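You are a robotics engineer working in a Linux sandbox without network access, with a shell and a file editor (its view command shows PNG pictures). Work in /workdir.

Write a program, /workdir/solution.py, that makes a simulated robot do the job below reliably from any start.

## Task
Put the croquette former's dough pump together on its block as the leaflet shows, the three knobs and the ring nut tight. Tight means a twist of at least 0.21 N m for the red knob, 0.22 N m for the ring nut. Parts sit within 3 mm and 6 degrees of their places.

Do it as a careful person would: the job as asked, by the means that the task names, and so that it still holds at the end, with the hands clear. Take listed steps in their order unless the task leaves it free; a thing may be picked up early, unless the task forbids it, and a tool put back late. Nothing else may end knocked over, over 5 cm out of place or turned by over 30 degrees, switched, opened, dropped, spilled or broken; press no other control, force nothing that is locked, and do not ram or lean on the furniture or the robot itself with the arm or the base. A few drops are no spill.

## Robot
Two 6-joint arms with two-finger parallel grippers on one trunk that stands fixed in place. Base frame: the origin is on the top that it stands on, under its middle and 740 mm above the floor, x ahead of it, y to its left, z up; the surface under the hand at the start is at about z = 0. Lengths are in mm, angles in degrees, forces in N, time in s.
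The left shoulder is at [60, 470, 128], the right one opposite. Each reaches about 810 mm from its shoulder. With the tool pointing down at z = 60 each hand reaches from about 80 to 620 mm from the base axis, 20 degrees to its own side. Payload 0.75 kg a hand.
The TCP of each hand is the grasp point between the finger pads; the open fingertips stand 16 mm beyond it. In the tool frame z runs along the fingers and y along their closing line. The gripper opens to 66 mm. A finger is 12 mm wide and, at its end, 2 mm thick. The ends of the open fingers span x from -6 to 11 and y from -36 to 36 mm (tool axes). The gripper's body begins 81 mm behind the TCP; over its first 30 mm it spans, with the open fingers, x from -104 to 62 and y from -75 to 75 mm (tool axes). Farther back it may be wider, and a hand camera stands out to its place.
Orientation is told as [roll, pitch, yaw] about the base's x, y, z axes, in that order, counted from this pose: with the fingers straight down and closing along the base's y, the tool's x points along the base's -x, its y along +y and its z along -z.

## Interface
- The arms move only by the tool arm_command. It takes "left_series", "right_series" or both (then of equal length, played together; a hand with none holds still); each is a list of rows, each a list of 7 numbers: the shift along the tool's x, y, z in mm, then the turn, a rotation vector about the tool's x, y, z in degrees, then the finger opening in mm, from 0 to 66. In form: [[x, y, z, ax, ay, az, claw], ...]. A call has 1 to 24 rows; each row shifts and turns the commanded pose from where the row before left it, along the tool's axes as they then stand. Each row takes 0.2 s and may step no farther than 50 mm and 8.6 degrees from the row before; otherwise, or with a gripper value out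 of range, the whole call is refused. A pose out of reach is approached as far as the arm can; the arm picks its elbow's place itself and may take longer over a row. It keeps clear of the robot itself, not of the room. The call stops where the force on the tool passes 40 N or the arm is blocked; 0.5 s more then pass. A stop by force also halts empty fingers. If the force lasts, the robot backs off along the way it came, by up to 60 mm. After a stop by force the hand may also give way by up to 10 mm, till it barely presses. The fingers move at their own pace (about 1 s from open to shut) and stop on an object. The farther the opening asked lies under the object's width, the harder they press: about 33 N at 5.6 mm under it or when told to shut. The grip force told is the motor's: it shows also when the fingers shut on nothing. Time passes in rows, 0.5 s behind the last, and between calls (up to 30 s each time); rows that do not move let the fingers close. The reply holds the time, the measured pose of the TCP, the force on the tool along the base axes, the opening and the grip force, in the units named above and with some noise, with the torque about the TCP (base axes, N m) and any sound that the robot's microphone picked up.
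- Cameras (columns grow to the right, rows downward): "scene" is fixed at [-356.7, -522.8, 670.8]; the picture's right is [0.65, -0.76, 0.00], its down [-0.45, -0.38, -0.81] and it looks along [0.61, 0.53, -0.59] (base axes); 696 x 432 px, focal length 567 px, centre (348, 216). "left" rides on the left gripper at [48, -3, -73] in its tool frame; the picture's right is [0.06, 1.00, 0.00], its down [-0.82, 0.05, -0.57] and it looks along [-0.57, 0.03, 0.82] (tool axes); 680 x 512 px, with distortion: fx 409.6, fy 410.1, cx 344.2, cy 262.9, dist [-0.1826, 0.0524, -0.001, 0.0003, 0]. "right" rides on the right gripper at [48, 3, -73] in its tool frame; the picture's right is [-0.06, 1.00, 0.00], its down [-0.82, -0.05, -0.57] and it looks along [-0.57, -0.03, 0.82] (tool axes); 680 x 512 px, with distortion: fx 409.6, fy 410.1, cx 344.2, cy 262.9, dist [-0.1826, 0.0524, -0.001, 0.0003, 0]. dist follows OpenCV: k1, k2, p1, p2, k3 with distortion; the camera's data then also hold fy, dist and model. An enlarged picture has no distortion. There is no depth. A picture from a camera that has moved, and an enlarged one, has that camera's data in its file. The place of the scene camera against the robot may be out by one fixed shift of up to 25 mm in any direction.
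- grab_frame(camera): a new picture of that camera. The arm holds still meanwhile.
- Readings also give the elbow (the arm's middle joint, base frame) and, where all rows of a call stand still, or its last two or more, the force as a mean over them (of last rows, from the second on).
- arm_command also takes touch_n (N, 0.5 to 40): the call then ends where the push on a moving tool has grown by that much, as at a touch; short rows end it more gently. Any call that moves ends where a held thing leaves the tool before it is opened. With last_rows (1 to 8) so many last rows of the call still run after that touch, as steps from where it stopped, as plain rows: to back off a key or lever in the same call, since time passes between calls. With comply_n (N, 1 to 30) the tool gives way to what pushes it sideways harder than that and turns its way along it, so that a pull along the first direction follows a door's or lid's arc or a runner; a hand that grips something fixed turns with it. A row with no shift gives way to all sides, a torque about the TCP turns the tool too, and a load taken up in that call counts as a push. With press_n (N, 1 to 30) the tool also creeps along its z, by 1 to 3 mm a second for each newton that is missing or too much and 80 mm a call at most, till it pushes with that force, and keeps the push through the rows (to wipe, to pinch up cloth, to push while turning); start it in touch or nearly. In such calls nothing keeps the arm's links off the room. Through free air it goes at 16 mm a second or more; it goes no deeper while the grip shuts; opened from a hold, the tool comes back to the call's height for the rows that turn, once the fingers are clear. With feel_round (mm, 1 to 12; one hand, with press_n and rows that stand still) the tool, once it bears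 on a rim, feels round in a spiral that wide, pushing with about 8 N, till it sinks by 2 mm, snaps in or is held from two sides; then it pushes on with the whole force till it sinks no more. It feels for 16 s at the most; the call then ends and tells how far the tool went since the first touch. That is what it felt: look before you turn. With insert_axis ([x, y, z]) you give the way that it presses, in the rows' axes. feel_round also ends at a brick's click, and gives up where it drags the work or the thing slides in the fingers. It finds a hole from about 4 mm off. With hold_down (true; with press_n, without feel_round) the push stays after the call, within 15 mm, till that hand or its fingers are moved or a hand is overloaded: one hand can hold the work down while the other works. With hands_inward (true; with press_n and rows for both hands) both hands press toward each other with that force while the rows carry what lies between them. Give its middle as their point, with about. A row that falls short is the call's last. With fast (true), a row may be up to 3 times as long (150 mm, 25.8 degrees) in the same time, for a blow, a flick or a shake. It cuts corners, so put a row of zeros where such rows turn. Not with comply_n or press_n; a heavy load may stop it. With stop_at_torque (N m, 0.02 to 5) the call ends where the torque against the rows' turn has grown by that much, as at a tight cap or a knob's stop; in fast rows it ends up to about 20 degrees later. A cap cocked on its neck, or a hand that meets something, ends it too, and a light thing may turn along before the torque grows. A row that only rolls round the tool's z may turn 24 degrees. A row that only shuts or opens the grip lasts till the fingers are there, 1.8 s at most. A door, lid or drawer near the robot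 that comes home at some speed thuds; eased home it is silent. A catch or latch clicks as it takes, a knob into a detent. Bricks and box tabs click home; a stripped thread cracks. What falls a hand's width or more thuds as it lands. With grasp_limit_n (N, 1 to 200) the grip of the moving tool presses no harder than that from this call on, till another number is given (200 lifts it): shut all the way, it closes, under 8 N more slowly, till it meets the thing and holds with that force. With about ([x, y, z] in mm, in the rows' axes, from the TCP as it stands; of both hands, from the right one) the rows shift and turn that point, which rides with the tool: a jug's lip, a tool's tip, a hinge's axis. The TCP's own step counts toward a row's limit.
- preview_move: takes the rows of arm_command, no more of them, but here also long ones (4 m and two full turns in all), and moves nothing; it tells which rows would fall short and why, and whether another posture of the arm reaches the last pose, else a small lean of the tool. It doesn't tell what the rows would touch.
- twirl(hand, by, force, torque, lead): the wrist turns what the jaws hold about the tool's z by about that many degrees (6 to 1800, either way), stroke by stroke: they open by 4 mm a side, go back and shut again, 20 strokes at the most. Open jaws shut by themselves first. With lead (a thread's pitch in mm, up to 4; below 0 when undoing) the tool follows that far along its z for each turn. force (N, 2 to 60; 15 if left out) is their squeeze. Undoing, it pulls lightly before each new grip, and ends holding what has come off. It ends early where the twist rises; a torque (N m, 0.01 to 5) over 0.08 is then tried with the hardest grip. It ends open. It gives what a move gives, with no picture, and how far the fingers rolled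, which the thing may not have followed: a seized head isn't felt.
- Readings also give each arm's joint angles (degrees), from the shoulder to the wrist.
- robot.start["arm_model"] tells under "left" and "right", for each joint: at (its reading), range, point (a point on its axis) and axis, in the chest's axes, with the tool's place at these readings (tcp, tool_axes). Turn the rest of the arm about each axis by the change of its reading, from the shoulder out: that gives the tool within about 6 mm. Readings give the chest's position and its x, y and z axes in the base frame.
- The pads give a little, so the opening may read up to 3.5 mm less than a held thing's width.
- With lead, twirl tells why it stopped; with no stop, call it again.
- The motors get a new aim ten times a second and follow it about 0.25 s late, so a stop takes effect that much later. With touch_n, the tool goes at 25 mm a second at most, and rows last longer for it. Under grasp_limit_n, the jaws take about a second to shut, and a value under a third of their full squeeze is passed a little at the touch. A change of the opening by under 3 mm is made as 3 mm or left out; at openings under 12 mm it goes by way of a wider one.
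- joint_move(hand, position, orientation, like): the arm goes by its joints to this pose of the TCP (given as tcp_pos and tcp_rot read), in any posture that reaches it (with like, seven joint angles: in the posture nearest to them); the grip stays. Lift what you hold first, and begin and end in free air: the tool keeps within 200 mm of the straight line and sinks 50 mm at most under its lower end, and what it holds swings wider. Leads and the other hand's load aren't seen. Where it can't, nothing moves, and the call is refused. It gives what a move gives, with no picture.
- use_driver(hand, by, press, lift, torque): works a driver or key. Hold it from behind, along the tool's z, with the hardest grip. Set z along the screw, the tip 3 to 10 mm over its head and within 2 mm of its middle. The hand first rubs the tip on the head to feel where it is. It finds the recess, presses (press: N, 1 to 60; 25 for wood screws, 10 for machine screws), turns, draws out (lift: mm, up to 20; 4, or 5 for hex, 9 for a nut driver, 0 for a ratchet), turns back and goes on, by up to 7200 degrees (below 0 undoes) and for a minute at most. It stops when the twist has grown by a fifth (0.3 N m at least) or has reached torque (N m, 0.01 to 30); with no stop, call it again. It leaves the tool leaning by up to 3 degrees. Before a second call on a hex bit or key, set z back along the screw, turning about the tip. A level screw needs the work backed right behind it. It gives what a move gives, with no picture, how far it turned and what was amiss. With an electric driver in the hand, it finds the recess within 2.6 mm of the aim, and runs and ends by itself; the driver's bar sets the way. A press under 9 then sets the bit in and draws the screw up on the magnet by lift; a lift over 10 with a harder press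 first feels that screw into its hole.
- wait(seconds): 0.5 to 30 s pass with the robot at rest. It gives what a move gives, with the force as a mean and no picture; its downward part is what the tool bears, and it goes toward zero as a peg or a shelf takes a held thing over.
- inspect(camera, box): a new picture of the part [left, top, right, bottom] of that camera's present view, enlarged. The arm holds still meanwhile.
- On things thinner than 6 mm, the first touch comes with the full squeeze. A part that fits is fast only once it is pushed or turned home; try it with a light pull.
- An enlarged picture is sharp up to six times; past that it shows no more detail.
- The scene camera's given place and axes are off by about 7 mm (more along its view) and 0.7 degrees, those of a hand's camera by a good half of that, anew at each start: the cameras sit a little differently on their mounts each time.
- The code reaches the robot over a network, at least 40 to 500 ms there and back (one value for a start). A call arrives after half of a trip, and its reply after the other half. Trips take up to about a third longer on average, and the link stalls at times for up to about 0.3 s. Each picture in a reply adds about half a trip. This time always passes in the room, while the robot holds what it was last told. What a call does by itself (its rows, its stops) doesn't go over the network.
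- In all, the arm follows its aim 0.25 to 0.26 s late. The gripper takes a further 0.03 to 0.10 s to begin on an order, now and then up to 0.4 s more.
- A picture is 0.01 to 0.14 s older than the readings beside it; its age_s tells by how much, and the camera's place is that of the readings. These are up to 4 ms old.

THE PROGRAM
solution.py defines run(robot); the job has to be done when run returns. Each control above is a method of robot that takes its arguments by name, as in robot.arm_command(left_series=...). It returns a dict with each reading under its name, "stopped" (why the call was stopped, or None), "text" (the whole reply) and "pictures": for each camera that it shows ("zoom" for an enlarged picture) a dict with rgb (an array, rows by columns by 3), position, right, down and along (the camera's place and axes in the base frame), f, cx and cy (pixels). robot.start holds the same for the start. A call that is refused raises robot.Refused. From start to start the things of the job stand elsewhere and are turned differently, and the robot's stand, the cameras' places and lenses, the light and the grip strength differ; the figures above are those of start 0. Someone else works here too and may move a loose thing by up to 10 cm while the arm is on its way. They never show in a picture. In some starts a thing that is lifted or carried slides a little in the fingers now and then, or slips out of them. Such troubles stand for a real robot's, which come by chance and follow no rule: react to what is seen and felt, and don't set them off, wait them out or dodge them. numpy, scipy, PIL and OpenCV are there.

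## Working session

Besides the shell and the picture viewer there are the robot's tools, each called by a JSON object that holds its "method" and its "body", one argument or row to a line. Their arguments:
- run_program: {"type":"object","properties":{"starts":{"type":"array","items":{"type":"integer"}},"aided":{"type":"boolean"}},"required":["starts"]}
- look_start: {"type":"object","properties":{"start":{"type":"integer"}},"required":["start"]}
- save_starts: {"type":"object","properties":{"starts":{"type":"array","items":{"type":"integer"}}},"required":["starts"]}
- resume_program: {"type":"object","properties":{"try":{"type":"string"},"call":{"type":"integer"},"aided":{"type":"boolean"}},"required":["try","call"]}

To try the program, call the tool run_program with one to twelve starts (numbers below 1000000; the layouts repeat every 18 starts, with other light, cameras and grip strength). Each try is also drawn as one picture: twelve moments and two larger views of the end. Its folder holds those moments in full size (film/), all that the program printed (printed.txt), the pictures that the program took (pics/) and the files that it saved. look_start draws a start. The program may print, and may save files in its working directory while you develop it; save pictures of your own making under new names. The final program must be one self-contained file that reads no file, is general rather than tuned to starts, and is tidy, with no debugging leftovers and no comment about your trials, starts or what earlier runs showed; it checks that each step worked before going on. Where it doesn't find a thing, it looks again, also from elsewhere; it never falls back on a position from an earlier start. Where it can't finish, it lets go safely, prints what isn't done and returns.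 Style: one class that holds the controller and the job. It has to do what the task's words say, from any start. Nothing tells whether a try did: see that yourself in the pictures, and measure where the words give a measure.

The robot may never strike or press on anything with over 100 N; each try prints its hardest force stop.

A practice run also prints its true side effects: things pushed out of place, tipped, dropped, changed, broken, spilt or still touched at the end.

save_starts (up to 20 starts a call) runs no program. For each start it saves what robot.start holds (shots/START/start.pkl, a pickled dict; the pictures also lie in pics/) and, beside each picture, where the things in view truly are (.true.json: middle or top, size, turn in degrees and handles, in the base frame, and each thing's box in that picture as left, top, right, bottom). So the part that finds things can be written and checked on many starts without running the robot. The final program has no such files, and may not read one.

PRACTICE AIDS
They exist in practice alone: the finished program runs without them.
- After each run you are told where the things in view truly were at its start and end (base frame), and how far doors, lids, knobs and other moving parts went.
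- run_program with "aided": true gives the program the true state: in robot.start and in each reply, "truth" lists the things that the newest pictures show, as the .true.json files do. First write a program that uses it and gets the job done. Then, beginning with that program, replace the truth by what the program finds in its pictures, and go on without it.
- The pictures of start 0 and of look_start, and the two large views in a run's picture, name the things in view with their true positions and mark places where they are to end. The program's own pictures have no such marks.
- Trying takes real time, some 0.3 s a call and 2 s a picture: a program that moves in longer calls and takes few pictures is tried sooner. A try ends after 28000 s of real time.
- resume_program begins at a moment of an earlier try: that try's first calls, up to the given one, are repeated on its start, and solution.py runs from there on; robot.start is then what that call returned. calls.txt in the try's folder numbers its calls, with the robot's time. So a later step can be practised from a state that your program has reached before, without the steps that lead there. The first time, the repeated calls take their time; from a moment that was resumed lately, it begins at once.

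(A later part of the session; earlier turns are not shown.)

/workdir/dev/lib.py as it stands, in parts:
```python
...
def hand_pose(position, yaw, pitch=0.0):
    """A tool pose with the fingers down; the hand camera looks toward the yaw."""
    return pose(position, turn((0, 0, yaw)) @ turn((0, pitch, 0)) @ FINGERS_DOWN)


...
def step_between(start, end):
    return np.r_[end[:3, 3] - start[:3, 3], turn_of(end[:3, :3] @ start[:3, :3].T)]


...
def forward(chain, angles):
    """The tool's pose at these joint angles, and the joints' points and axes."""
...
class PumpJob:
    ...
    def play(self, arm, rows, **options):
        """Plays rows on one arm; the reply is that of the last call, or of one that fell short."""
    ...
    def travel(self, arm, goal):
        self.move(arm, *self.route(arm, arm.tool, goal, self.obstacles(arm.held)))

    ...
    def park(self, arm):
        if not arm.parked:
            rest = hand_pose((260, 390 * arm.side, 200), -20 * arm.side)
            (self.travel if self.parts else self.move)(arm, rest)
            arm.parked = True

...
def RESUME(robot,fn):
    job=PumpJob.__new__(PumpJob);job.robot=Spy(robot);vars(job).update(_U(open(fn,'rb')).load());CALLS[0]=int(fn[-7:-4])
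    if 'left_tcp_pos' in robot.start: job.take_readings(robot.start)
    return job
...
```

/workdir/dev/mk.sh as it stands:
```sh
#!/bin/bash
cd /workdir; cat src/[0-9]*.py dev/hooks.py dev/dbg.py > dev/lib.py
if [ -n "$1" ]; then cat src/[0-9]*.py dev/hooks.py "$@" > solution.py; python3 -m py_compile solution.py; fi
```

```bash
cd /workdir; cut -c1-230 runs/009_start2/out.txt | sed -n '55,400p'; cat runs/009_start2/printed.txt
```

```text
[35 75s] move left [253.1   67.46 175.38] err [-0.99 -0.62  4.76 -0.34  0.1  -0.18] F [2.0, -4.5, 1.0] w 65.9  
[36 75s] picture 17 left grain 0.062
[36 75s] block left 0.94 837 [314.72   0.33   0.08   0.25  -0.16  -0.29]
[36 75s] calib [314.6   -0.2   -0.3    0.18   0.24  -0.34  -0.16  -2.17   0.35  -4.    -1.34   4.67   0.3    0.19  -0.    -0.96   0.01  -0.22   1.9   -0.94  -0.29  -1.53   3.32   1.9    0.39   0.24  -0.04] rms 0.61
[37 79s] move left [282.71  19.71 162.87] err [ 0.1  -1.44 -4.76  0.46  0.03  0.05] F [-2.4, 4.3, -1.5] w 65.9  
[38 79s] picture 18 left grain 0.053
[38 79s] block left 0.95 629 [314.48  -0.32  -0.23   0.13  -0.08  -0.29]
[38 79s] calib [314.56  -0.22  -0.28   0.18   0.18  -0.28  -0.16  -2.2    0.36  -4.19  -1.31   4.82   0.31   0.22  -0.    -0.96   0.01  -0.22   1.89  -0.94  -0.3   -1.51   3.3    1.88   0.39   0.24  -0.04] rms 0.59
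[38 79s] block right 0.93 585 [314.31  -0.09   0.35   0.     0.13  -0.43]
[38 79s] calib [314.52  -0.19  -0.3    0.18   0.17  -0.27  -0.16  -2.2    0.35  -4.18  -1.3    4.79   0.31   0.21  -0.    -0.95   0.02  -0.23   1.89  -0.93  -0.29  -1.47   3.34   1.88   0.39   0.22  -0.04] rms 0.58
[38 79s] block right 0.9 792 [313.79   0.58  -0.98   0.05   0.17  -0.32]
[38 79s] calib [314.57  -0.04  -0.32   0.17   0.17  -0.25  -0.16  -2.2    0.32  -4.15  -1.25   4.72   0.32   0.2   -0.    -0.94   0.03  -0.26   1.89  -0.94  -0.26  -1.47   3.3    1.89   0.39   0.23  -0.04] rms 0.61
[38 79s] block right 0.86 375 [314.23   0.15  -0.59  -0.2    0.45  -0.06]
[38 79s] calib [314.6   -0.03  -0.32   0.16   0.17  -0.26  -0.16  -2.2    0.32  -4.15  -1.25   4.72   0.32   0.2   -0.    -0.95   0.03  -0.26   1.89  -0.94  -0.26  -1.48   3.33   1.91   0.4    0.23  -0.04] rms 0.6
[38 79s] block right 0.82 618 [314.44   0.26  -0.92   0.2    0.63  -0.36]
[38 79s] calib [314.67   0.02  -0.31   0.16   0.17  -0.25  -0.16  -2.2    0.31  -4.15  -1.25   4.71   0.32   0.2   -0.    -0.94   0.02  -0.26   1.88  -0.95  -0.26  -1.58   3.31   1.86   0.4    0.25  -0.04] rms 0.64
[38 79s] block left 0.94 839 [314.82  -0.23   0.23   0.05  -0.    -0.23]
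[38 79s] calib [314.6    0.01  -0.3    0.16   0.17  -0.25  -0.16  -2.19   0.33  -4.15  -1.26   4.73   0.31   0.2   -0.    -0.93   0.02  -0.25   1.87  -0.95  -0.26  -1.56   3.3    1.86   0.4    0.24  -0.04] rms 0.63
[38 79s] block left 0.97 637 [312.94  -1.51  -1.03  -0.34   0.21  -0.23]
[38 79s] calib [314.58  -0.3   -0.28   0.2    0.17  -0.29  -0.18  -2.22   0.4   -4.14  -1.31   4.96   0.28   0.2   -0.    -0.94   0.    -0.22   1.86  -0.95  -0.28  -1.46   3.22   1.82   0.39   0.23  -0.04] rms 0.69
[38 79s] block left 0.97 287 [314.    -2.57  -2.05  -0.09   0.12  -0.16]
[38 79s] calib [314.46  -0.34  -0.26   0.22   0.13  -0.29  -0.2   -2.21   0.44  -4.14  -1.36   5.22   0.29   0.22  -0.    -0.93  -0.01  -0.21   1.86  -0.95  -0.29  -1.42   3.2    1.81   0.39   0.22  -0.04] rms 0.68
[38 79s] block left 0.94 540 [314.2   -0.77  -1.68  -0.41   0.01  -0.13]
[38 79s] calib [314.39  -0.3   -0.25   0.22   0.11  -0.28  -0.2   -2.2    0.45  -4.05  -1.45   5.22   0.28   0.22  -0.    -0.92  -0.    -0.21   1.86  -0.95  -0.29  -1.42   3.2    1.81   0.39   0.22  -0.04] rms 0.71
[38 79s] leaflet 61.939297 [570.  84.] 2.0
[38 79s] gauge [-7.39 -1.57] 0.3316545460124684 res [1.21 0.35 0.81 1.06 0.77 2.41 0.43 0.72 0.65 1.63 0.34 0.13 0.71] true block [307.    -0.05] 0.08102862130693435
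[38 79s] [('seal', 210.0, -435.0), ('shaft block', 209.0, -224.0), ('cover', 182.0, 173.0), ('knob', 300.0, 156.0), ('knob', 490.0, -141.0), ('knob', 369.0, 456.0), ('ring nut', 421.0, -300.0), ('nozzle', 561.0, -183.0), ('gear', 
[38 79s] STATE 38 
[39 92s] move left [257.2  389.11 200.42] err [-2.8  -0.89  0.42 -0.74 -0.97 -0.17] F [2.3, -1.4, 0.2] w 65.9  
[40 92s] preview_move {} every row is in reach
[40 92s] chosen shaft right cost 0.9 60 0 60.0 [ 192.82 -249.59    4.  ] [314.48  20.2    4.  ]
[41 95s] move right [ 193.28 -248.4    82.31] err [-0.8  -0.98 -4.69 -0.63  0.69  0.18] F [1.3, 0.5, 2.1] w 25.9  
[42 95s] picture 19 right grain 0.053
[42 95s] examine shaft block 0.96 118 [ 0.22 -0.17  1.06 -0.1   0.06 -0.01]
[42 95s] examine shaft 0.71 131 [-0.16 -0.06 -0.52 -0.1   0.18 -0.08]
[43 98s] move right [ 195.85 -246.51   51.48] err [ 1.72  1.14  0.88  0.01 -0.17 -0.23] F [1.0, 0.5, 1.7] w 25.9  
[44 100s] move right [ 193.93 -246.68   46.49] err [-0.19  0.96 -1.11  0.12  0.19  0.14] F [-0.3, -0.3, 1.6] w 25.9  
[45 101s] move right [ 193.82 -248.59   51.  ] err [-0.3  -0.95  3.39  0.27 -0.33  0.06] F [1.0, 2.0, -0.7] w 25.9  
[46 102s] move right [ 195.03 -248.2    44.25] err [ 0.91 -0.56 -3.36 -0.24  0.16  0.23] F [-1.1, -1.2, 1.2] w 25.9  
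[47 104s] move right [ 192.62 -247.68   49.69] err [-1.5  -0.03  2.09  0.13 -0.11 -0.75] F [0.5, -0.7, -1.2] w 25.9  
[48 105s] fingers 0 8.6 33.2 
[49 107s] move right [ 192.42 -247.16   72.24] err [-0.01  0.3  -0.06 -0.13  0.18 -0.06] F [-0.8, 0.0, -2.3] w 8.6  
[50 112s] move right [316.08  21.83  68.53] err [ 0.95  0.29 -7.56 -0.6  -0.07  0.24] F [0.8, 1.9, 0.8] w 8.6  
[51 113s] move right [314.39  20.28  68.42] err [-0.74 -1.26 -1.67 -0.05  0.3  -0.  ] F [3.5, 6.0, -1.2] w 8.6  
[52 114s] move right [315.47  20.34  71.26] err [ 0.34 -1.19  1.17 -0.42  0.06  0.03] F [-3.6, -6.4, -0.2] w 8.6  
[53 116s] move right [315.31  21.95  67.42] err [ 0.18  0.41 -2.68  0.23 -0.21  0.08] F [3.3, 6.8, -1.4] w 8.6  
[54 117s] move right [313.96  19.58  68.88] err [-1.17 -1.96 -1.22 -0.41  0.28  0.01] F [-2.3, -5.8, -1.3] w 8.6  
[55 117s] picture 20 right grain 0.049
[55 117s] load shaft 0.65 51 [-0.32 -0.17  0.77  0.26 -0.17 -0.09] tool [313.96  19.58  68.88]
[55 117s]   truth shaft in block [-1.97 18.05 47.  ] [23.0, 70.0] yaw -122.0 tilt 0 est-true [ 0.89  0.52 -0.48] est tilt 0.4
[55 117s] block here 0.92 246 [ 0.21 -0.05  0.41 -0.05 -0.01 -0.06]
[55 117s] miss [-1.31 -2.05 -2.36 -0.34 -0.02  0.01]
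[56 119s] move right [315.1   22.45  73.14] err [-0.18  1.1   1.89  0.28 -0.15  0.02] F [-3.3, -6.6, -1.0] w 8.6  
[57 120s] move right [315.31  21.96  72.35] err [0.02 0.61 1.1  0.21 0.12 0.02] F [-0.5, -0.5, 0.5] w 8.6  
[58 121s] move right [316.2   21.64  72.13] err [ 0.92  0.3   0.88  0.11 -0.05  0.03] F [-0.2, -0.1, 0.9] w 8.6  
[59 122s] move right [315.36  20.44  71.85] err [ 0.07 -0.9   0.6  -0.53 -0.15  0.15] F [-1.4, -2.7, -1.4] w 8.6  
[60 122s] picture 21 right grain 0.050
[60 122s] load shaft 0.62 48 [-0.2   0.13  0.54  0.01  0.27  0.18] tool [315.36  20.44  71.85]
[60 122s]   truth shaft in block [ 0.03 19.05 50.  ] [26.0, 73.0] yaw -122.0 tilt 0 est-true [ 0.37  0.65 -1.04] est tilt 0.8
[60 122s] block here 0.93 265 [ 0.55  0.3   0.23 -0.04 -0.1  -0.02]
[60 122s] miss [-0.14 -1.44  0.25 -0.77  0.07  0.15]
[61 124s] move right [315.15  24.16  67.6 ] err [-0.3   2.9  -2.02  0.53  0.12 -0.12] F [2.9, 7.0, -0.7] w 8.6  
[62 126s] move right [314.98  19.97  67.8 ] err [-0.47 -1.29 -1.82 -0.45  0.23 -0.09] F [3.2, 5.8, -1.2] w 8.6  
[63 127s] move right [316.3   21.14  70.63] err [ 0.85 -0.12  1.01  0.1  -0.21 -0.11] F [1.1, 2.9, -2.2] w 8.6  
[64 128s] move right [315.69  20.85  70.92] err [ 0.24 -0.41  1.31  0.02 -0.16  0.1 ] F [-1.3, -4.5, -1.5] w 8.6  
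[64 128s] STATE 64 over shaft
[65 131s] move right [315.48  21.98  49.94] err [ 0.03  0.73  2.32  0.12 -0.    0.09] F [-0.4, -1.9, 5.1] w 8.6  
[65 131s] foot [ 0.58  1.12 -0.47  0.01 -0.13 58.31]
[66 133s] fingers 20 20.5 0.1 
[67 135s] move right [314.67  21.44  80.62] err [-0.6  -0.15 -1.3  -0.29  0.3   0.08] F [0.7, 0.2, -1.9] w 20.5  
[68 135s] picture 22 right grain 0.053
[68 135s] placed 0.78 [ 0.42  0.03  0.37 -0.85 -0.   58.29]
[68 135s]   truth shaft in block [ 0.03 21.05 28.  ] [4.0, 51.0] yaw -122.0 tilt 0 est-true [ 0.22 -0.22 -0.14] est tilt 0.8
[68 135s] STATE 68 done shaft
[69 135s] preview_move {} every row is in reach
[69 135s] chosen shaft right cost 1.1 60 0 60.0 [ 225.14 -199.03    4.  ] [314.3 -20.8   4. ]
[70 139s] move right [ 226.69 -195.07   90.99] err [ 0.3   1.8   3.99  1.39 -0.79 -0.11] F [0.5, 3.0, 0.2] w 26.6  
[71 139s] picture 23 right grain 0.053
[71 139s] examine shaft block 1.00 75 [-1.26  0.56  0.58  0.   -0.01 -1.21]
[71 139s] examine shaft 0.78 145 [-0.16 -0.13 -0.76 -0.07  0.13 -0.16]
[72 142s] move right [ 225.6  -197.31   50.47] err [-0.12 -0.36 -0.35 -0.43  0.23  0.33] F [0.3, 0.4, 0.4] w 26.6  
[73 143s] move right [ 225.27 -197.13   47.7 ] err [-0.45 -0.17 -0.12 -0.05  0.13 -0.5 ] F [-0.1, 0.2, 2.4] w 26.6  
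[74 144s] fingers 0 8.6 33.1 
[75 147s] move right [ 225.1  -198.95   69.54] err [-0.38 -1.5   0.54 -0.05  0.12 -0.18] F [-0.8, -0.9, -2.6] w 8.6  
[76 151s] move right [316.03 -19.38  69.04] err [ 0.74 -0.26 -4.85 -0.21 -0.21  0.1 ] F [0.3, -0.5, 0.5] w 8.6  
[77 152s] move right [314.64 -19.05  67.57] err [-0.64  0.06 -0.32 -0.15  0.09  0.09] F [3.3, 4.8, 0.2] w 8.6  
[78 152s] picture 24 right grain 0.055
[78 152s] load shaft 0.78 53 [-0.69 -0.27  0.53  0.3   0.16  0.33] tool [314.64 -19.05  67.57]
[78 152s]   truth shaft in block [ -1.02 -19.95  48.  ] [25.0, 72.0] yaw -136.0 tilt 0 est-true [ 0.85  0.04 -0.35] est tilt 0.4
[78 152s] block here 0.90 311 [ 0.1  -0.04  0.2  -0.18 -0.06  0.09]
[78 152s] miss [-0.26  0.44 -1.11 -0.26 -0.02  0.09]
[79 154s] move right [314.16 -19.43  66.59] err [-0.77  0.26 -0.09 -0.19  0.29  0.08] F [3.5, 5.4, -1.0] w 8.6  
[80 155s] move right [315.39 -18.56  66.82] err [ 0.46  1.13  0.14  0.19 -0.05  0.07] F [1.7, 5.7, -0.3] w 8.6  
[81 156s] move right [314.77 -19.85  67.22] err [-0.15 -0.16  0.54  0.28 -0.11  0.05] F [2.7, 4.2, -0.6] w 8.6  
[81 156s] STATE 81 over shaft
[82 159s] move right [315.45 -19.46  46.96] err [ 0.53  0.23  2.28 -0.06 -0.27 -0.22] F [-1.1, -1.2, 4.6] w 8.3  
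[82 159s] foot [ 0.86  0.16 -0.46 -0.39 -0.19 56.22]
[83 161s] fingers 20 20.5 0.1 
[84 163s] move right [315.28 -20.36  77.02] err [-0.18 -0.9  -1.94 -0.76  0.49 -0.01] F [0.7, 0.3, -1.8] w 20.5  
[85 163s] picture 25 right grain 0.054
[85 163s] placed 0.85 [-0.11  0.12 -1.14  0.15  1.52 57.9 ]
[85 163s]   truth shaft in block [ -0.03 -20.95  28.  ] [4.0, 51.0] yaw -136.0 tilt 0 est-true [ 0.47  0.81 -1.64] est tilt 1.5
[85 163s] STATE 85 done shaft
[86 163s] preview_move {} every row is in reach
[86 163s] chosen gear right cost 1.8 45 0 60.0 [ 413.26 -184.49    0.  ] [314.3 -20.8  20. ]
[87 170s] move right [ 415.5  -181.69   79.58] err [ 0.47  1.04  3.58  0.47 -0.87  0.25] F [0.4, 1.2, 1.6] w 38.5  
[88 170s] picture 26 right grain 0.051
[88 170s] examine gear 0.77 557 [-0.52 -0.12  2.17  0.1  -0.33 -0.04]
[89 173s] move right [ 412.72 -184.43   37.47] err [-1.79 -1.59 -3.7  -0.23  0.59 -0.71] F [-0.6, -0.9, 0.9] w 38.5  
[90 175s] move right [ 416.13 -183.41   38.79] err [ 1.62 -0.57  0.63 -0.01 -0.23  0.48] F [-2.4, -2.2, -0.5] w 38.5  
[91 176s] move right [ 414.21 -182.27   38.37] err [-0.3   0.57  0.21 -0.16 -0.06 -0.01] F [-0.6, 0.0, 0.7] w 38.5  
[92 177s] move right [ 414.34 -181.18   39.22] err [-0.17  1.66  1.05  0.19 -0.28  0.08] F [2.2, 1.6, -2.1] w 38.5  
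[93 178s] move right [ 412.8  -184.44   37.76] err [-1.7  -1.6  -0.41 -0.3   0.35  0.09] F [-1.5, 0.0, 1.0] w 38.5  
[94 180s] fingers 0 20.5 32.7 
[95 182s] move right [ 413.92 -183.88   59.64] err [0.39 0.07 0.06 0.32 0.02 0.19] F [-1.7, 0.1, -2.7] w 20.5  
[97 189s] move right [316.94 -18.31  95.95] err [ 2.35  2.24 -1.64  0.13 -0.35 -0.63] F [0.1, -0.2, 0.8] w 20.5  
[98 190s] move right [313.53 -20.64  90.58] err [-1.06 -0.08 -1.01  0.14  0.2   0.12] F [3.3, 4.6, -0.4] w 20.5  
[99 191s] move right [313.8  -22.24  90.62] err [-0.79 -1.69 -0.97 -0.27  0.09  0.23] F [-1.5, -2.1, -1.9] w 20.5  
[100 193s] move right [314.1  -21.85  93.13] err [-0.49 -1.3   1.53 -0.28  0.11 -0.25] F [-3.2, -4.4, -0.5] w 20.5  
[101 194s] move right [315.35 -19.18  92.48] err [ 0.76  1.37  0.89  0.42 -0.31  0.22] F [-0.9, -0.1, 0.2] w 20.5  
[102 194s] picture 27 right grain 0.058
[102 194s] load gear 0.68 286 [ 0.68  0.02  1.31 -0.27  0.24 -0.22] tool [315.35 -19.18  92.48]
[102 194s]   truth gear in block [  0.98 -19.95  71.  ] [55.0, 87.0] yaw -17.0 tilt 0 est-true [-0.37  0.41  0.58] est tilt 0.4
[102 194s] block here 0.94 424 [ 0.16 -0.08  0.57 -0.12 -0.11  0.05]
[102 194s] miss [ 0.46  1.1  -1.03  0.47  0.16  0.22]
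[103 196s] move right [315.49 -21.19  91.48] err [ 0.7  -1.22 -0.02 -0.28 -0.09 -0.25] F [0.5, -0.2, 0.6] w 20.5  
[104 197s] move right [313.21 -19.95  89.22] err [-1.58  0.03 -2.28 -0.31  0.61  0.24] F [-1.7, -2.8, -0.6] w 20.5  
[105 199s] move right [315.54 -18.59  93.26] err [ 0.75  1.38  1.76  0.48 -0.19 -0.07] F [2.4, 4.1, -1.3] w 20.5  
[106 200s] move right [313.79 -19.78  92.1 ] err [-1.    0.19  0.6  -0.01 -0.25  0.14] F [0.0, -0.5, 1.2] w 20.5  
[106 200s] STATE 106 over gear
[107 203s] move right [315.58 -19.16  57.73] err [0.78 0.82 3.23 0.26 0.01 0.06] F [-2.2, -1.8, 6.2] w 20.5  
[107 203s] foot [ 0.91  0.94  0.84  0.11 -0.14 27.85]
[108 205s] fingers 32 32.4 0.2 
[109 207s] move right [316.25 -19.19  86.82] err [ 0.66 -0.04 -0.92 -0.34  0.    0.17] F [-0.4, 0.0, -1.9] w 32.4  
[110 207s] picture 28 right grain 0.059
[110 207s] placed 0.78 [ 1.04  0.75  0.87  0.21 -0.24 27.79]
[110 207s]   truth gear in block [  0.98 -19.95  36.  ] [20.0, 52.0] yaw -17.0 tilt 0 est-true [0.01 0.13 0.87] est tilt 0.3
[110 207s] STATE 110 done gear
[111 212s] move right [ 257.27 -389.12  205.71] err [-2.73  0.88  5.71  0.88 -1.26 -0.44] F [2.3, 1.2, 0.4] w 32.4  
[112 212s] preview_move {} every row is in reach
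[112 212s] chosen gear left cost 2.1 -60 -7 -79.0 [479.38  57.79   0.  ] [314.48  20.2   20.  ]
[113 216s] move left [480.27  63.14  66.24] err [  2.57   2.44 -10.39   0.96   0.52   0.22] F [0.0, -1.4, 1.7] w 38.2  
[114 216s] picture 29 left grain 0.062
[114 216s] examine gear 0.83 574 [-0.35  0.01  1.33 -0.15 -0.18 -0.07]
[115 219s] move left [478.35  56.88  40.66] err [-1.26  0.08 -0.57  0.05  0.11 -0.11] F [1.4, -0.5, 1.9] w 38.2  
[116 220s] move left [481.96  56.71  40.12] err [ 2.17  0.22  1.87 -0.26 -0.16  0.5 ] F [-1.5, 1.9, 0.0] w 38.2  
[117 221s] move left [479.97  57.59  37.17] err [ 0.18  1.1  -1.09  0.1   0.02 -0.2 ] F [2.9, -3.5, -0.4] w 38.2  
[118 223s] move left [478.65  56.47  37.37] err [-1.14 -0.01 -0.89  0.09  0.03 -0.1 ] F [0.8, -0.4, 1.3] w 38.2  
[119 224s] move left [479.53  55.78  41.17] err [-0.26 -0.71  2.91  0.09  0.03  0.1 ] F [-3.7, 4.5, -0.6] w 38.2  
[120 225s] fingers 0 20.5 33.0 
[121 227s] move left [479.21  55.72  58.63] err [-0.52 -0.07 -4.66  0.06  0.5   0.08] F [0.6, -0.7, -2.0] w 20.5  
[122 231s] move left [314.69  17.91 105.  ] err [-0.24 -0.2   3.16 -0.29 -0.39 -0.45] F [-0.4, -1.1, 1.4] w 20.5  
[123 233s] move left [315.83  18.41  95.96] err [ 0.9   0.3   0.12 -0.13 -0.15  0.03] F [-0.8, 0.2, 1.5] w 20.5  
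[124 234s] move left [315.13  19.2   93.58] err [ 0.2   1.09 -2.26  0.31  0.15  0.51] F [-2.9, 2.8, -1.2] w 20.5  
[125 235s] move left [314.92  18.01  96.6 ] err [-0.01 -0.1   0.76  0.14  0.08 -0.59] F [0.1, -0.1, -1.8] w 20.5  
[126 235s] picture 30 left grain 0.059
[126 235s] load gear 0.74 357 [-0.17  0.12  0.05 -0.08 -0.16 -0.19] tool [314.92  18.01  96.6 ]
[126 235s]   truth gear in block [ 0.03 20.05 72.  ] [56.0, 88.0] yaw -6.0 tilt 0 est-true [0.07 0.31 0.73] est tilt 0.0
[126 235s] block here 0.98 309 [ 0.09  0.3   0.3  -0.01 -0.08  0.01]
[126 235s] miss [ 0.04 -0.45  0.44  0.    0.07 -0.4 ]
[127 237s] move left [315.81  17.6   95.36] err [ 0.97 -0.86  1.2  -0.25 -0.26  0.12] F [2.6, -4.5, 0.2] w 20.5  
[128 238s] move left [313.13  19.4   93.34] err [-1.71  0.94 -0.81  0.23  0.43  0.08] F [-1.5, 0.7, 1.0] w 20.5  
[129 240s] move left [316.2   18.08  94.13] err [ 1.36 -0.38 -0.03  0.08 -0.41 -0.16] F [-2.0, 2.5, -1.8] w 20.5  
[130 241s] move left [314.13  17.41  94.63] err [-0.71 -1.05  0.47 -0.35  0.24  0.38] F [2.2, -4.4, -0.6] w 20.5  
[130 241s] STATE 130 over gear
[131 244s] move left [315.87  18.06  61.21] err [ 1.03 -0.4   4.05 -0.28 -0.08 -0.01] F [-1.3, 0.7, 9.7] w 20.5  
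[131 244s] foot [ 1.15 -0.29  1.33 -0.29 -0.16 -0.  ]
[132 246s] fingers 32 32.4 0.0 
[133 248s] move left [315.05  20.7   92.11] err [-0.73  2.63  1.    0.32 -0.05 -0.27] F [-0.5, 0.2, -0.8] w 32.4  
[134 248s] picture 31 left grain 0.055
[134 248s] placed 0.80 [ 1.17 -0.43  1.01 -0.31 -0.05  0.02]
[134 248s]   truth gear in block [ 1.03 20.05 36.  ] [20.0, 52.0] yaw -5.0 tilt 0 est-true [0.13 0.12 1.01] est tilt 0.3
[134 248s] STATE 134 done gear
[135 248s] preview_move {} every row is in reach
[135 248s] chosen cover left cost 3.1 -150 0 25.0 [181.96 173.28   0.  ] [266.39  -0.09  38.  ]
[136 254s] move left [180.84 167.14  70.57] err [ 1.04 -4.89  2.57 -0.9  -0.57 -0.38] F [0.0, -0.3, 1.1] w 44.3  
[137 254s] picture 32 left grain 0.056
[137 254s] examine cover 0.97 377 [ 0.54 -0.28  1.13  0.04 -0.1  -0.04]
[138 256s] move left [180.36 173.81  33.43] err [ 0.02  2.06  1.3  -0.13  0.1   0.21] F [0.6, -0.4, 1.0] w 44.3  
[139 258s] move left [180.62 170.39  27.03] err [ 0.27 -1.36 -2.09  0.35  0.27  0.31] F [-0.6, 3.1, 0.9] w 44.3  
[140 260s] move left [180.04 169.95  31.36] err [-0.31 -1.79  2.23 -0.25 -0.3  -0.29] F [2.1, -2.2, 0.0] w 44.3  
[141 261s] move left [178.83 172.99  26.98] err [-1.51  1.24 -2.15 -0.01  0.29  0.2 ] F [-0.1, 0.7, 1.0] w 44.3  
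[142 262s] move left [180.82 172.39  30.9 ] err [ 0.48  0.64  1.78  0.05 -0.01  0.21] F [0.5, -0.2, -1.9] w 44.3  
[143 263s] fingers 0 27.4 32.6 
[144 265s] move left [181.83 173.33  52.18] err [-0.07  1.26 -1.27  0.18  0.08 -0.29] F [-0.4, -0.5, -3.3] w 27.4  
[147 278s] move left [267.3   -1.86  89.57] err [-0.63 -2.54 -6.21  0.45  0.17  0.57] F [1.0, -0.2, -1.1] w 27.4  
[148 280s] move left [267.33   1.04  89.57] err [-0.59  0.36 -0.21  0.43  0.21 -0.43] F [2.8, -4.9, -2.6] w 27.4  
[149 280s] picture 33 left grain 0.045
[149 280s] load cover 0.96 276 [-1.12  0.1   0.44  0.01 -0.1   0.33] tool [267.33   1.04  89.57]
[149 280s]   truth cover in block [-2.99  1.05 76.  ] [58.0, 93.0] yaw -91.0 tilt 0 est-true [-0.22 -0.61  0.25] est tilt 0.5
[149 280s] block here 0.99 187 [-0.05 -0.08  0.39  0.14 -0.16  0.03]
[149 280s] miss [ 0.41  1.36 -0.9   0.33  0.28 -0.79]
[150 282s] move left [267.82   2.21  87.57] err [ 1.04  2.35 -0.91 -0.02 -0.39 -0.09] F [2.8, -5.2, -1.7] w 27.4  
[151 283s] move left [266.82   0.03  90.98] err [ 0.04  0.17  2.5  -0.33  0.03  0.51] F [-2.4, 3.7, -2.0] w 27.4  
[152 285s] move left [266.71  -0.47  87.99] err [-0.07 -0.33 -0.49  0.24  0.24 -0.79] F [-0.8, 4.2, -2.2] w 27.4  
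[153 286s] move left [267.42   0.12  85.42] err [ 0.64  0.26 -3.06  0.12  0.02  0.31] F [2.5, -6.3, -0.7] w 27.4  
[153 286s] STATE 153 over cover
[154 289s] move left [266.9   -0.63  69.62] err [ 0.12 -0.49  4.14 -0.56 -0.42 -0.1 ] F [1.6, -0.5, 5.1] w 27.4  
[154 289s] foot [ 0.19 -0.98  1.4  -0.42 -0.58 -0.08]
[155 291s] fingers 38 38.2 0.1 
[156 293s] move left [266.56  -1.26 106.88] err [-0.33 -0.63  3.36 -0.14 -0.18 -0.08] F [0.9, -1.0, -1.6] w 38.2  
[157 293s] picture 34 left grain 0.049
[157 293s] placed 0.80 [-0.32 -0.74  0.57  0.52  0.48  0.1 ]
[157 293s]   truth cover in block [-3.   -0.95 55.  ] [38.0, 72.0] yaw -90.0 tilt 0 est-true [-0.67  0.13  0.19] est tilt 0.7
[157 293s] STATE 157 done cover
ok
```

View /workdir/runs/009_start2/film.png

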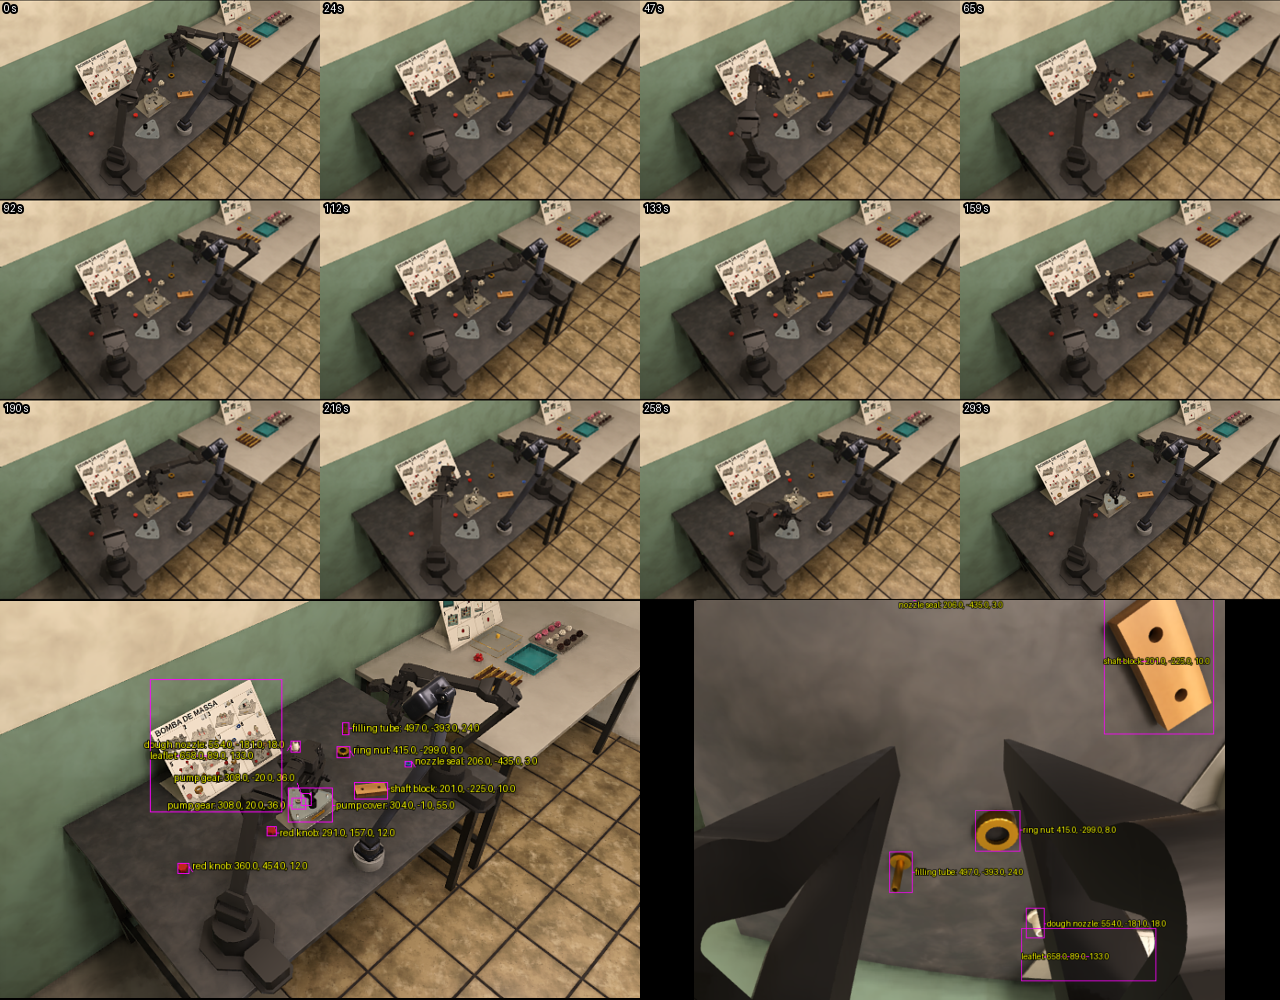

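```bash
cd /workdir; sed -n '43,50p' runs/009_start2/calls.txt | cut -c1-600; grep -v "^\[.*calib\|preview\|picture\| move " runs/009_start1/out.txt | cut -c1-200 | sed -n '18,120p'
```

```text
43 97.8 s arm_command
44 99.5 s arm_command
45 100.8 s arm_command
46 102.4 s arm_command
47 103.8 s arm_command
48 105.2 s arm_command
49 107.2 s arm_command
50 111.7 s arm_command
[38 74s] block left 0.93 739 [304.53  50.8    1.08  -0.32   0.23   0.93]
[38 74s] block left 0.94 450 [306.15  52.72  -2.39   0.21   0.1    0.87]
[38 74s] block left 0.89 636 [306.65  53.81  -2.44   0.14   0.05   1.03]
[38 74s] leaflet 66.5414 [520.  68.] -10.5
[38 74s] gauge [-0.75  1.81] -1.0545777664571019 res [0.9  0.66 0.23 0.89 0.58 2.01 1.62 0.9  1.12 0.43 1.44 0.05 0.42] true block [307.2   49.86] -0.028039496747003054
[38 74s] [('cover', 98.0, 296.0), ('seal', 206.0, -198.0), ('shaft block', 297.0, -130.0), ('knob', 407.0, -125.0), ('knob', 436.0, 168.0), ('knob', 434.0, 317.0), ('ring nut', 411.0, -369.0), ('filli
[38 74s] STATE 38 
[40 87s] chosen shaft right cost 1.0 45 0 75.0 [ 295.04 -100.53    4.  ] [307.38  33.21   4.  ]
[42 91s] examine shaft block 0.99 157 [-0.5  -0.49  1.18  0.03 -0.21  0.16]
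[42 91s] examine shaft 0.74 140 [ 0.3   0.22 -0.95  0.04 -0.04  0.03]
[46 97s] fingers 0 8.4 32.3 
[52 106s] load shaft 0.86 61 [-0.93 -0.19  0.37 -0.1   0.55  0.06] tool [307.78  35.65  68.28]
[52 106s]   truth shaft in block [ -0.19 -19.86  50.  ] [26.0, 73.0] yaw -56.0 tilt 0 est-true [ 0.42  0.62 -1.43] est tilt 0.7
[52 106s] block here 0.92 260 [ 0.37 -0.29  0.23 -0.17 -0.21 -0.05]
[52 106s] miss [-0.29  1.29 -0.22 -0.46  0.6   0.12]
[56 112s] STATE 56 over shaft
[57 115s] foot [  0.75   1.18  -1.02  -0.16  -0.29 123.35]
[58 116s] fingers 20 20.5 0.2 
[60 118s] placed 0.85 [ -0.32  -0.28  -1.03  -0.31   2.3  123.63]
[60 118s]   truth shaft in block [ -0.19 -19.86  28.  ] [4.0, 51.0] yaw -56.0 tilt 0 est-true [ 0.15 -0.19 -1.54] est tilt 1.9
[60 118s] STATE 60 done shaft
[61 118s] chosen shaft right cost 2.3 45 -7 60.0 [ 299.79 -160.34    4.  ] [306.65  74.21   4.  ]
[63 122s] examine shaft block 0.91 193 [-0.49 -1.76 -0.15  0.04 -0.19  0.34]
[63 122s] examine shaft 0.81 152 [ 0.31  0.17 -0.68  0.05  0.    0.02]
[69 130s] fingers 0 8.4 33.3 
[77 144s] load shaft 0.84 81 [-0.08 -0.08  0.66  0.02  0.47 -0.36] tool [307.56  76.42  72.24]
[77 144s]   truth shaft in block [-0.22 22.14 51.  ] [27.0, 74.0] yaw -71.0 tilt 1 est-true [ 0.93  0.09 -1.48] est tilt 0.0
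[77 144s] block here 0.97 278 [ 0.14 -0.22 -0.31 -0.09 -0.22 -0.11]
[77 144s] miss [ 0.52  1.96  1.36  0.11  0.23 -0.24]
[79 145s] load shaft 0.87 83 [ 0.24 -0.09 -0.3   0.1   0.02 -0.44] tool [307.39  74.93  70.68]
[79 145s]   truth shaft in block [-0.21 20.14 48.  ] [25.0, 72.0] yaw -71.0 tilt 1 est-true [0.71 0.44 0.22] est tilt 0.4
[79 145s] block here 0.94 266 [ 0.4  -0.05  0.24 -0.09 -0.25 -0.15]
[79 145s] miss [ 0.2   0.19 -0.49  0.22 -0.1  -0.24]
[83 150s] STATE 83 over shaft
[84 153s] foot [  0.43   0.31  -0.4   -0.16  -0.12 109.92]
[85 154s] fingers 20 20.5 0.0 
[87 156s] placed 0.76 [  0.66   0.09  -1.74  -1.02   1.96 110.38]
[87 156s]   truth shaft in block [-0.21 21.14 28.  ] [4.0, 51.0] yaw -70.0 tilt 0 est-true [ 0.99  0.2  -2.25] est tilt 1.9
[87 156s] STATE 87 done shaft
[88 156s] chosen gear right cost 1.8 75 0 45.0 [ 179.31 -104.32    0.  ] [307.38  33.21  20.  ]
[90 161s] examine gear 0.78 577 [ 0.16 -0.39  1.16  0.14 -0.34  0.26]
[96 170s] fingers 0 20.9 33.2 
[103 181s] load gear 0.74 364 [ 0.19 -0.14  1.01 -0.02 -0.38  0.05] tool [309.16  35.58  95.46]
[103 181s]   truth gear in block [ -1.19 -20.86  71.  ] [55.0, 88.0] yaw 46.0 tilt 1 est-true [0.32 0.12 1.3 ] est tilt 0.4
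[103 181s] block here 0.94 486 [ 0.37 -0.18  0.25 -0.11 -0.21 -0.12]
[103 181s] miss [-1.12  0.    0.01  0.49  0.2  -0.18]
[107 187s] STATE 107 over gear
[108 190s] foot [ 0.6   0.94  1.19  0.02 -0.35  1.42]
[109 192s] fingers 32 31.9 0.1 
[111 194s] placed 0.81 [ 0.64  0.89  0.59  0.15 -0.61  1.58]
[111 194s]   truth gear in block [ -0.19 -19.86  36.  ] [20.0, 52.0] yaw 47.0 tilt 0 est-true [0.68 0.2  0.59] est tilt 0.6
[111 194s] STATE 111 done gear
[112 194s] chosen gear right cost 4.2 135 -14 94.0 [ 108.28 -200.      0.  ] [306.65  74.21  20.  ]
[114 200s] examine gear 0.82 589 [ 0.97 -0.91  0.23  0.07  0.    0.07]
[120 209s] fingers 0 20.5 33.4 
[126 219s] load gear 0.75 375 [-0.01  0.22  0.53  0.16  0.12  1.03] tool [306.68  75.03  96.87]
[126 219s]   truth gear in block [-0.21 20.14 72.  ] [56.0, 88.0] yaw -70.0 tilt 0 est-true [0.54 0.28 0.3 ] est tilt 0.1
[126 219s] block here 0.96 197 [ 0.   -0.05  0.08 -0.17 -0.11 -0.03]
[126 219s] miss [ 0.34 -0.11  0.27  0.05  0.15 -1.07]
[130 225s] STATE 130 over gear
[131 229s] foot [ -0.56   0.46   0.71   0.37   0.08 -45.2 ]
[132 230s] fingers 32 32.3 0.0 
[134 232s] placed 0.76 [ -0.53   0.66   0.55   0.21  -0.08 -45.26]
[134 232s]   truth gear in block [-1.21 21.14 36.  ] [20.0, 52.0] yaw -69.0 tilt 0 est-true [ 0.66 -0.01  0.55] est tilt 0.2
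[134 232s] STATE 134 done gear
[136 237s] chosen cover left cost 2.6 -45 14 -1.0 [ 97.8  296.04   0.  ] [259.02  52.85  38.  ]
[138 240s] examine cover 1.00 369 [ 1.42  1.79  0.51  0.46 -0.31 -0.  ]
[144 249s] fingers 0 27.4 32.8 
[150 259s] load cover 0.92 266 [-0.09  0.46  0.46  0.02 -0.58 -0.61] tool [263.36  53.25  90.24]
[150 259s]   truth cover in block [-4.21  1.14 77.  ] [59.0, 95.0] yaw -90.0 tilt 1 est-true [-0.33 -0.05  0.64] est tilt 0.9
[150 259s] block here 1.00 122 [ 0.1   0.6  -0.38  0.03 -0.03  0.15]
[150 259s] miss [-0.86  0.31  0.35  0.28 -0.86  0.36]
[151 261s] STATE 151 over cover
[152 264s] foot [-3.58 -0.26  5.38 -0.55  0.32 -0.44]
[153 265s] fingers 38 38.4 0.0 
[155 267s] placed 0.37 [-2.76  0.12  3.62  0.06 -0.14  0.72]
[155 267s]   truth cover in block [-3.21  1.14 55.  ] [38.0, 72.0] yaw -90.0 tilt 0 est-true [-3.1  -0.43  3.73] est tilt 0.2
[155 267s] STATE 155 done cover
```

```bash
cd /workdir; grep " move " runs/009_start1/out.txt | tail -8 | cut -c1-200; cat > dev/r4.py <<'E'
def raw(s,a,delta,n=1,tail=1):
    aims=[forward(a.chain,q)[0] for q in np.linspace(a.command,a.command+delta,n+1)]
    r=s.play(a,[step_between(np.eye(4),inv(x)@y) for x,y in zip(aims,aims[1:])]+[np.zeros(6)]*tail);a.command=a.command+delta
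    D.append(dict(cmd=a.command.copy(),q=a.angles.copy(),raw=r[a.name+'_joint angles'],F=r[a.name+'_force'],M=r[a.name+'_wrist_torque'],t=r['t']))
D=[]
def run(robot):
    s=RESUME(robot,'/workdir/runs/009_start2/state038.pkl');L,R=s.arms
    s.park(L)
    for P in((hand_pose((314,20,120),60)),hand_pose((200,-250,110),60),hand_pose((450,-300,110),0)):
        s.travel(R,P);D.append(None)
        for sg,n,st in((1,8,.2),(-1,14,.2),(1,14,.2),(0,3,0),(-1,3,1.),(1,3,1.),(-1,2,1.5),(1,1,3.),(-1,1,3.)):
            for _ in range(n): raw(s,R,np.array([1,-1,1,1,1,1])*sg*st)
    pickle.dump(D,open('D.pkl','wb'));print('ok')
E
bash dev/mk.sh dev/r4.py
```

```text
[145 251s] move left [102.65 293.52  51.45] err [-0.14  0.14 -1.34  0.12 -0.1  -0.24] F [0.7, 0.4, -3.9] w 27.4  
[146 255s] move left [263.38  56.63  86.24] err [-0.91  3.58 -9.55  0.85  0.85 -0.03] F [-2.3, 3.5, 0.2] w 27.4  
[147 257s] move left [266.98  51.01  91.93] err [ 2.69 -2.04  2.13 -0.08 -0.3   0.66] F [-0.2, 1.2, -3.3] w 27.4  
[148 258s] move left [264.22  54.09  87.88] err [-0.07  1.04 -1.91 -0.09  0.12 -0.12] F [1.5, -3.6, -1.7] w 27.4  
[149 259s] move left [263.36  53.25  90.24] err [-0.93  0.2   0.44  0.2  -0.31 -0.09] F [-2.1, 3.2, -1.7] w 27.4  
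[151 261s] move left [264.75  52.88  87.87] err [ 0.08 -0.17  0.06 -0.1   0.1  -0.26] F [-2.3, 3.8, -2.2] w 27.4  
[152 264s] move left [261.19  52.58  73.57] err [-3.48 -0.47  8.76 -0.59  0.35 -0.59] F [-1.8, 3.9, 11.2] w 27.4  
[154 267s] move left [262.61  50.17 100.78] err [ 0.26 -0.78  0.73  0.22  0.07  0.12] F [-0.4, -0.9, -1.5] w 38.4  
```

{"method": "resume_program", "body": {
  "try": "009_start2",
  "call": 38,
  "aided": true
}}

```text
start 2: the program ran to its end; ended at 277 s after 151 calls; force stops 0; side effects: none; picture: runs/010_start2/film.png
truly, at the start (base frame, mm): pump gear middle [471.0, 59.0, 16.0], turned 14.0 degrees; pump gear middle [407.0, -184.0, 16.0], turned -32.0 degrees; pump cover middle [130.0, 169.0, 17.0], turned 94.0 degrees; filling tube middle [497.0, -393.0, 24.0], turned -72.0 degrees; nozzle seal middle [206.0, -435.0, 3.0], turned -151.0 degrees; dough nozzle middle [554.0, -181.0, 18.0], turned -71.0 degrees; red knob middle [483.0, -140.0, 12.0], turned 47.0 degrees; red knob middle [360.0, 454.0, 12.0], turned -28.0 degrees; red knob middle [291.0, 157.0, 12.0], turned 122.0 degrees; ring nut middle [415.0, -299.0, 8.0], turned 68.0 degrees; shaft block middle [203.0, -225.0, 10.0], turned -122.0 degrees; leaflet middle [658.0, 89.0, 133.0], turned -88.0 degrees
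truly, at the end (base frame, mm): pump gear middle [471.0, 59.0, 16.0], turned 14.0 degrees; pump gear middle [407.0, -184.0, 16.0], turned -32.0 degrees; pump cover middle [130.0, 169.0, 17.0], turned 94.0 degrees; filling tube middle [497.0, -393.0, 24.0], turned -72.0 degrees; nozzle seal middle [206.0, -435.0, 3.0], turned -151.0 degrees; dough nozzle middle [554.0, -181.0, 18.0], turned -71.0 degrees; red knob middle [483.0, -140.0, 12.0], turned 47.0 degrees; red knob middle [360.0, 454.0, 12.0], turned -28.0 degrees; red knob middle [291.0, 157.0, 12.0], turned 122.0 degrees; ring nut middle [415.0, -299.0, 8.0], turned 68.0 degrees; shaft block middle [203.0, -225.0, 10.0], turned -122.0 degrees; leaflet middle [658.0, 89.0, 133.0], turned -88.0 degrees
ok
```

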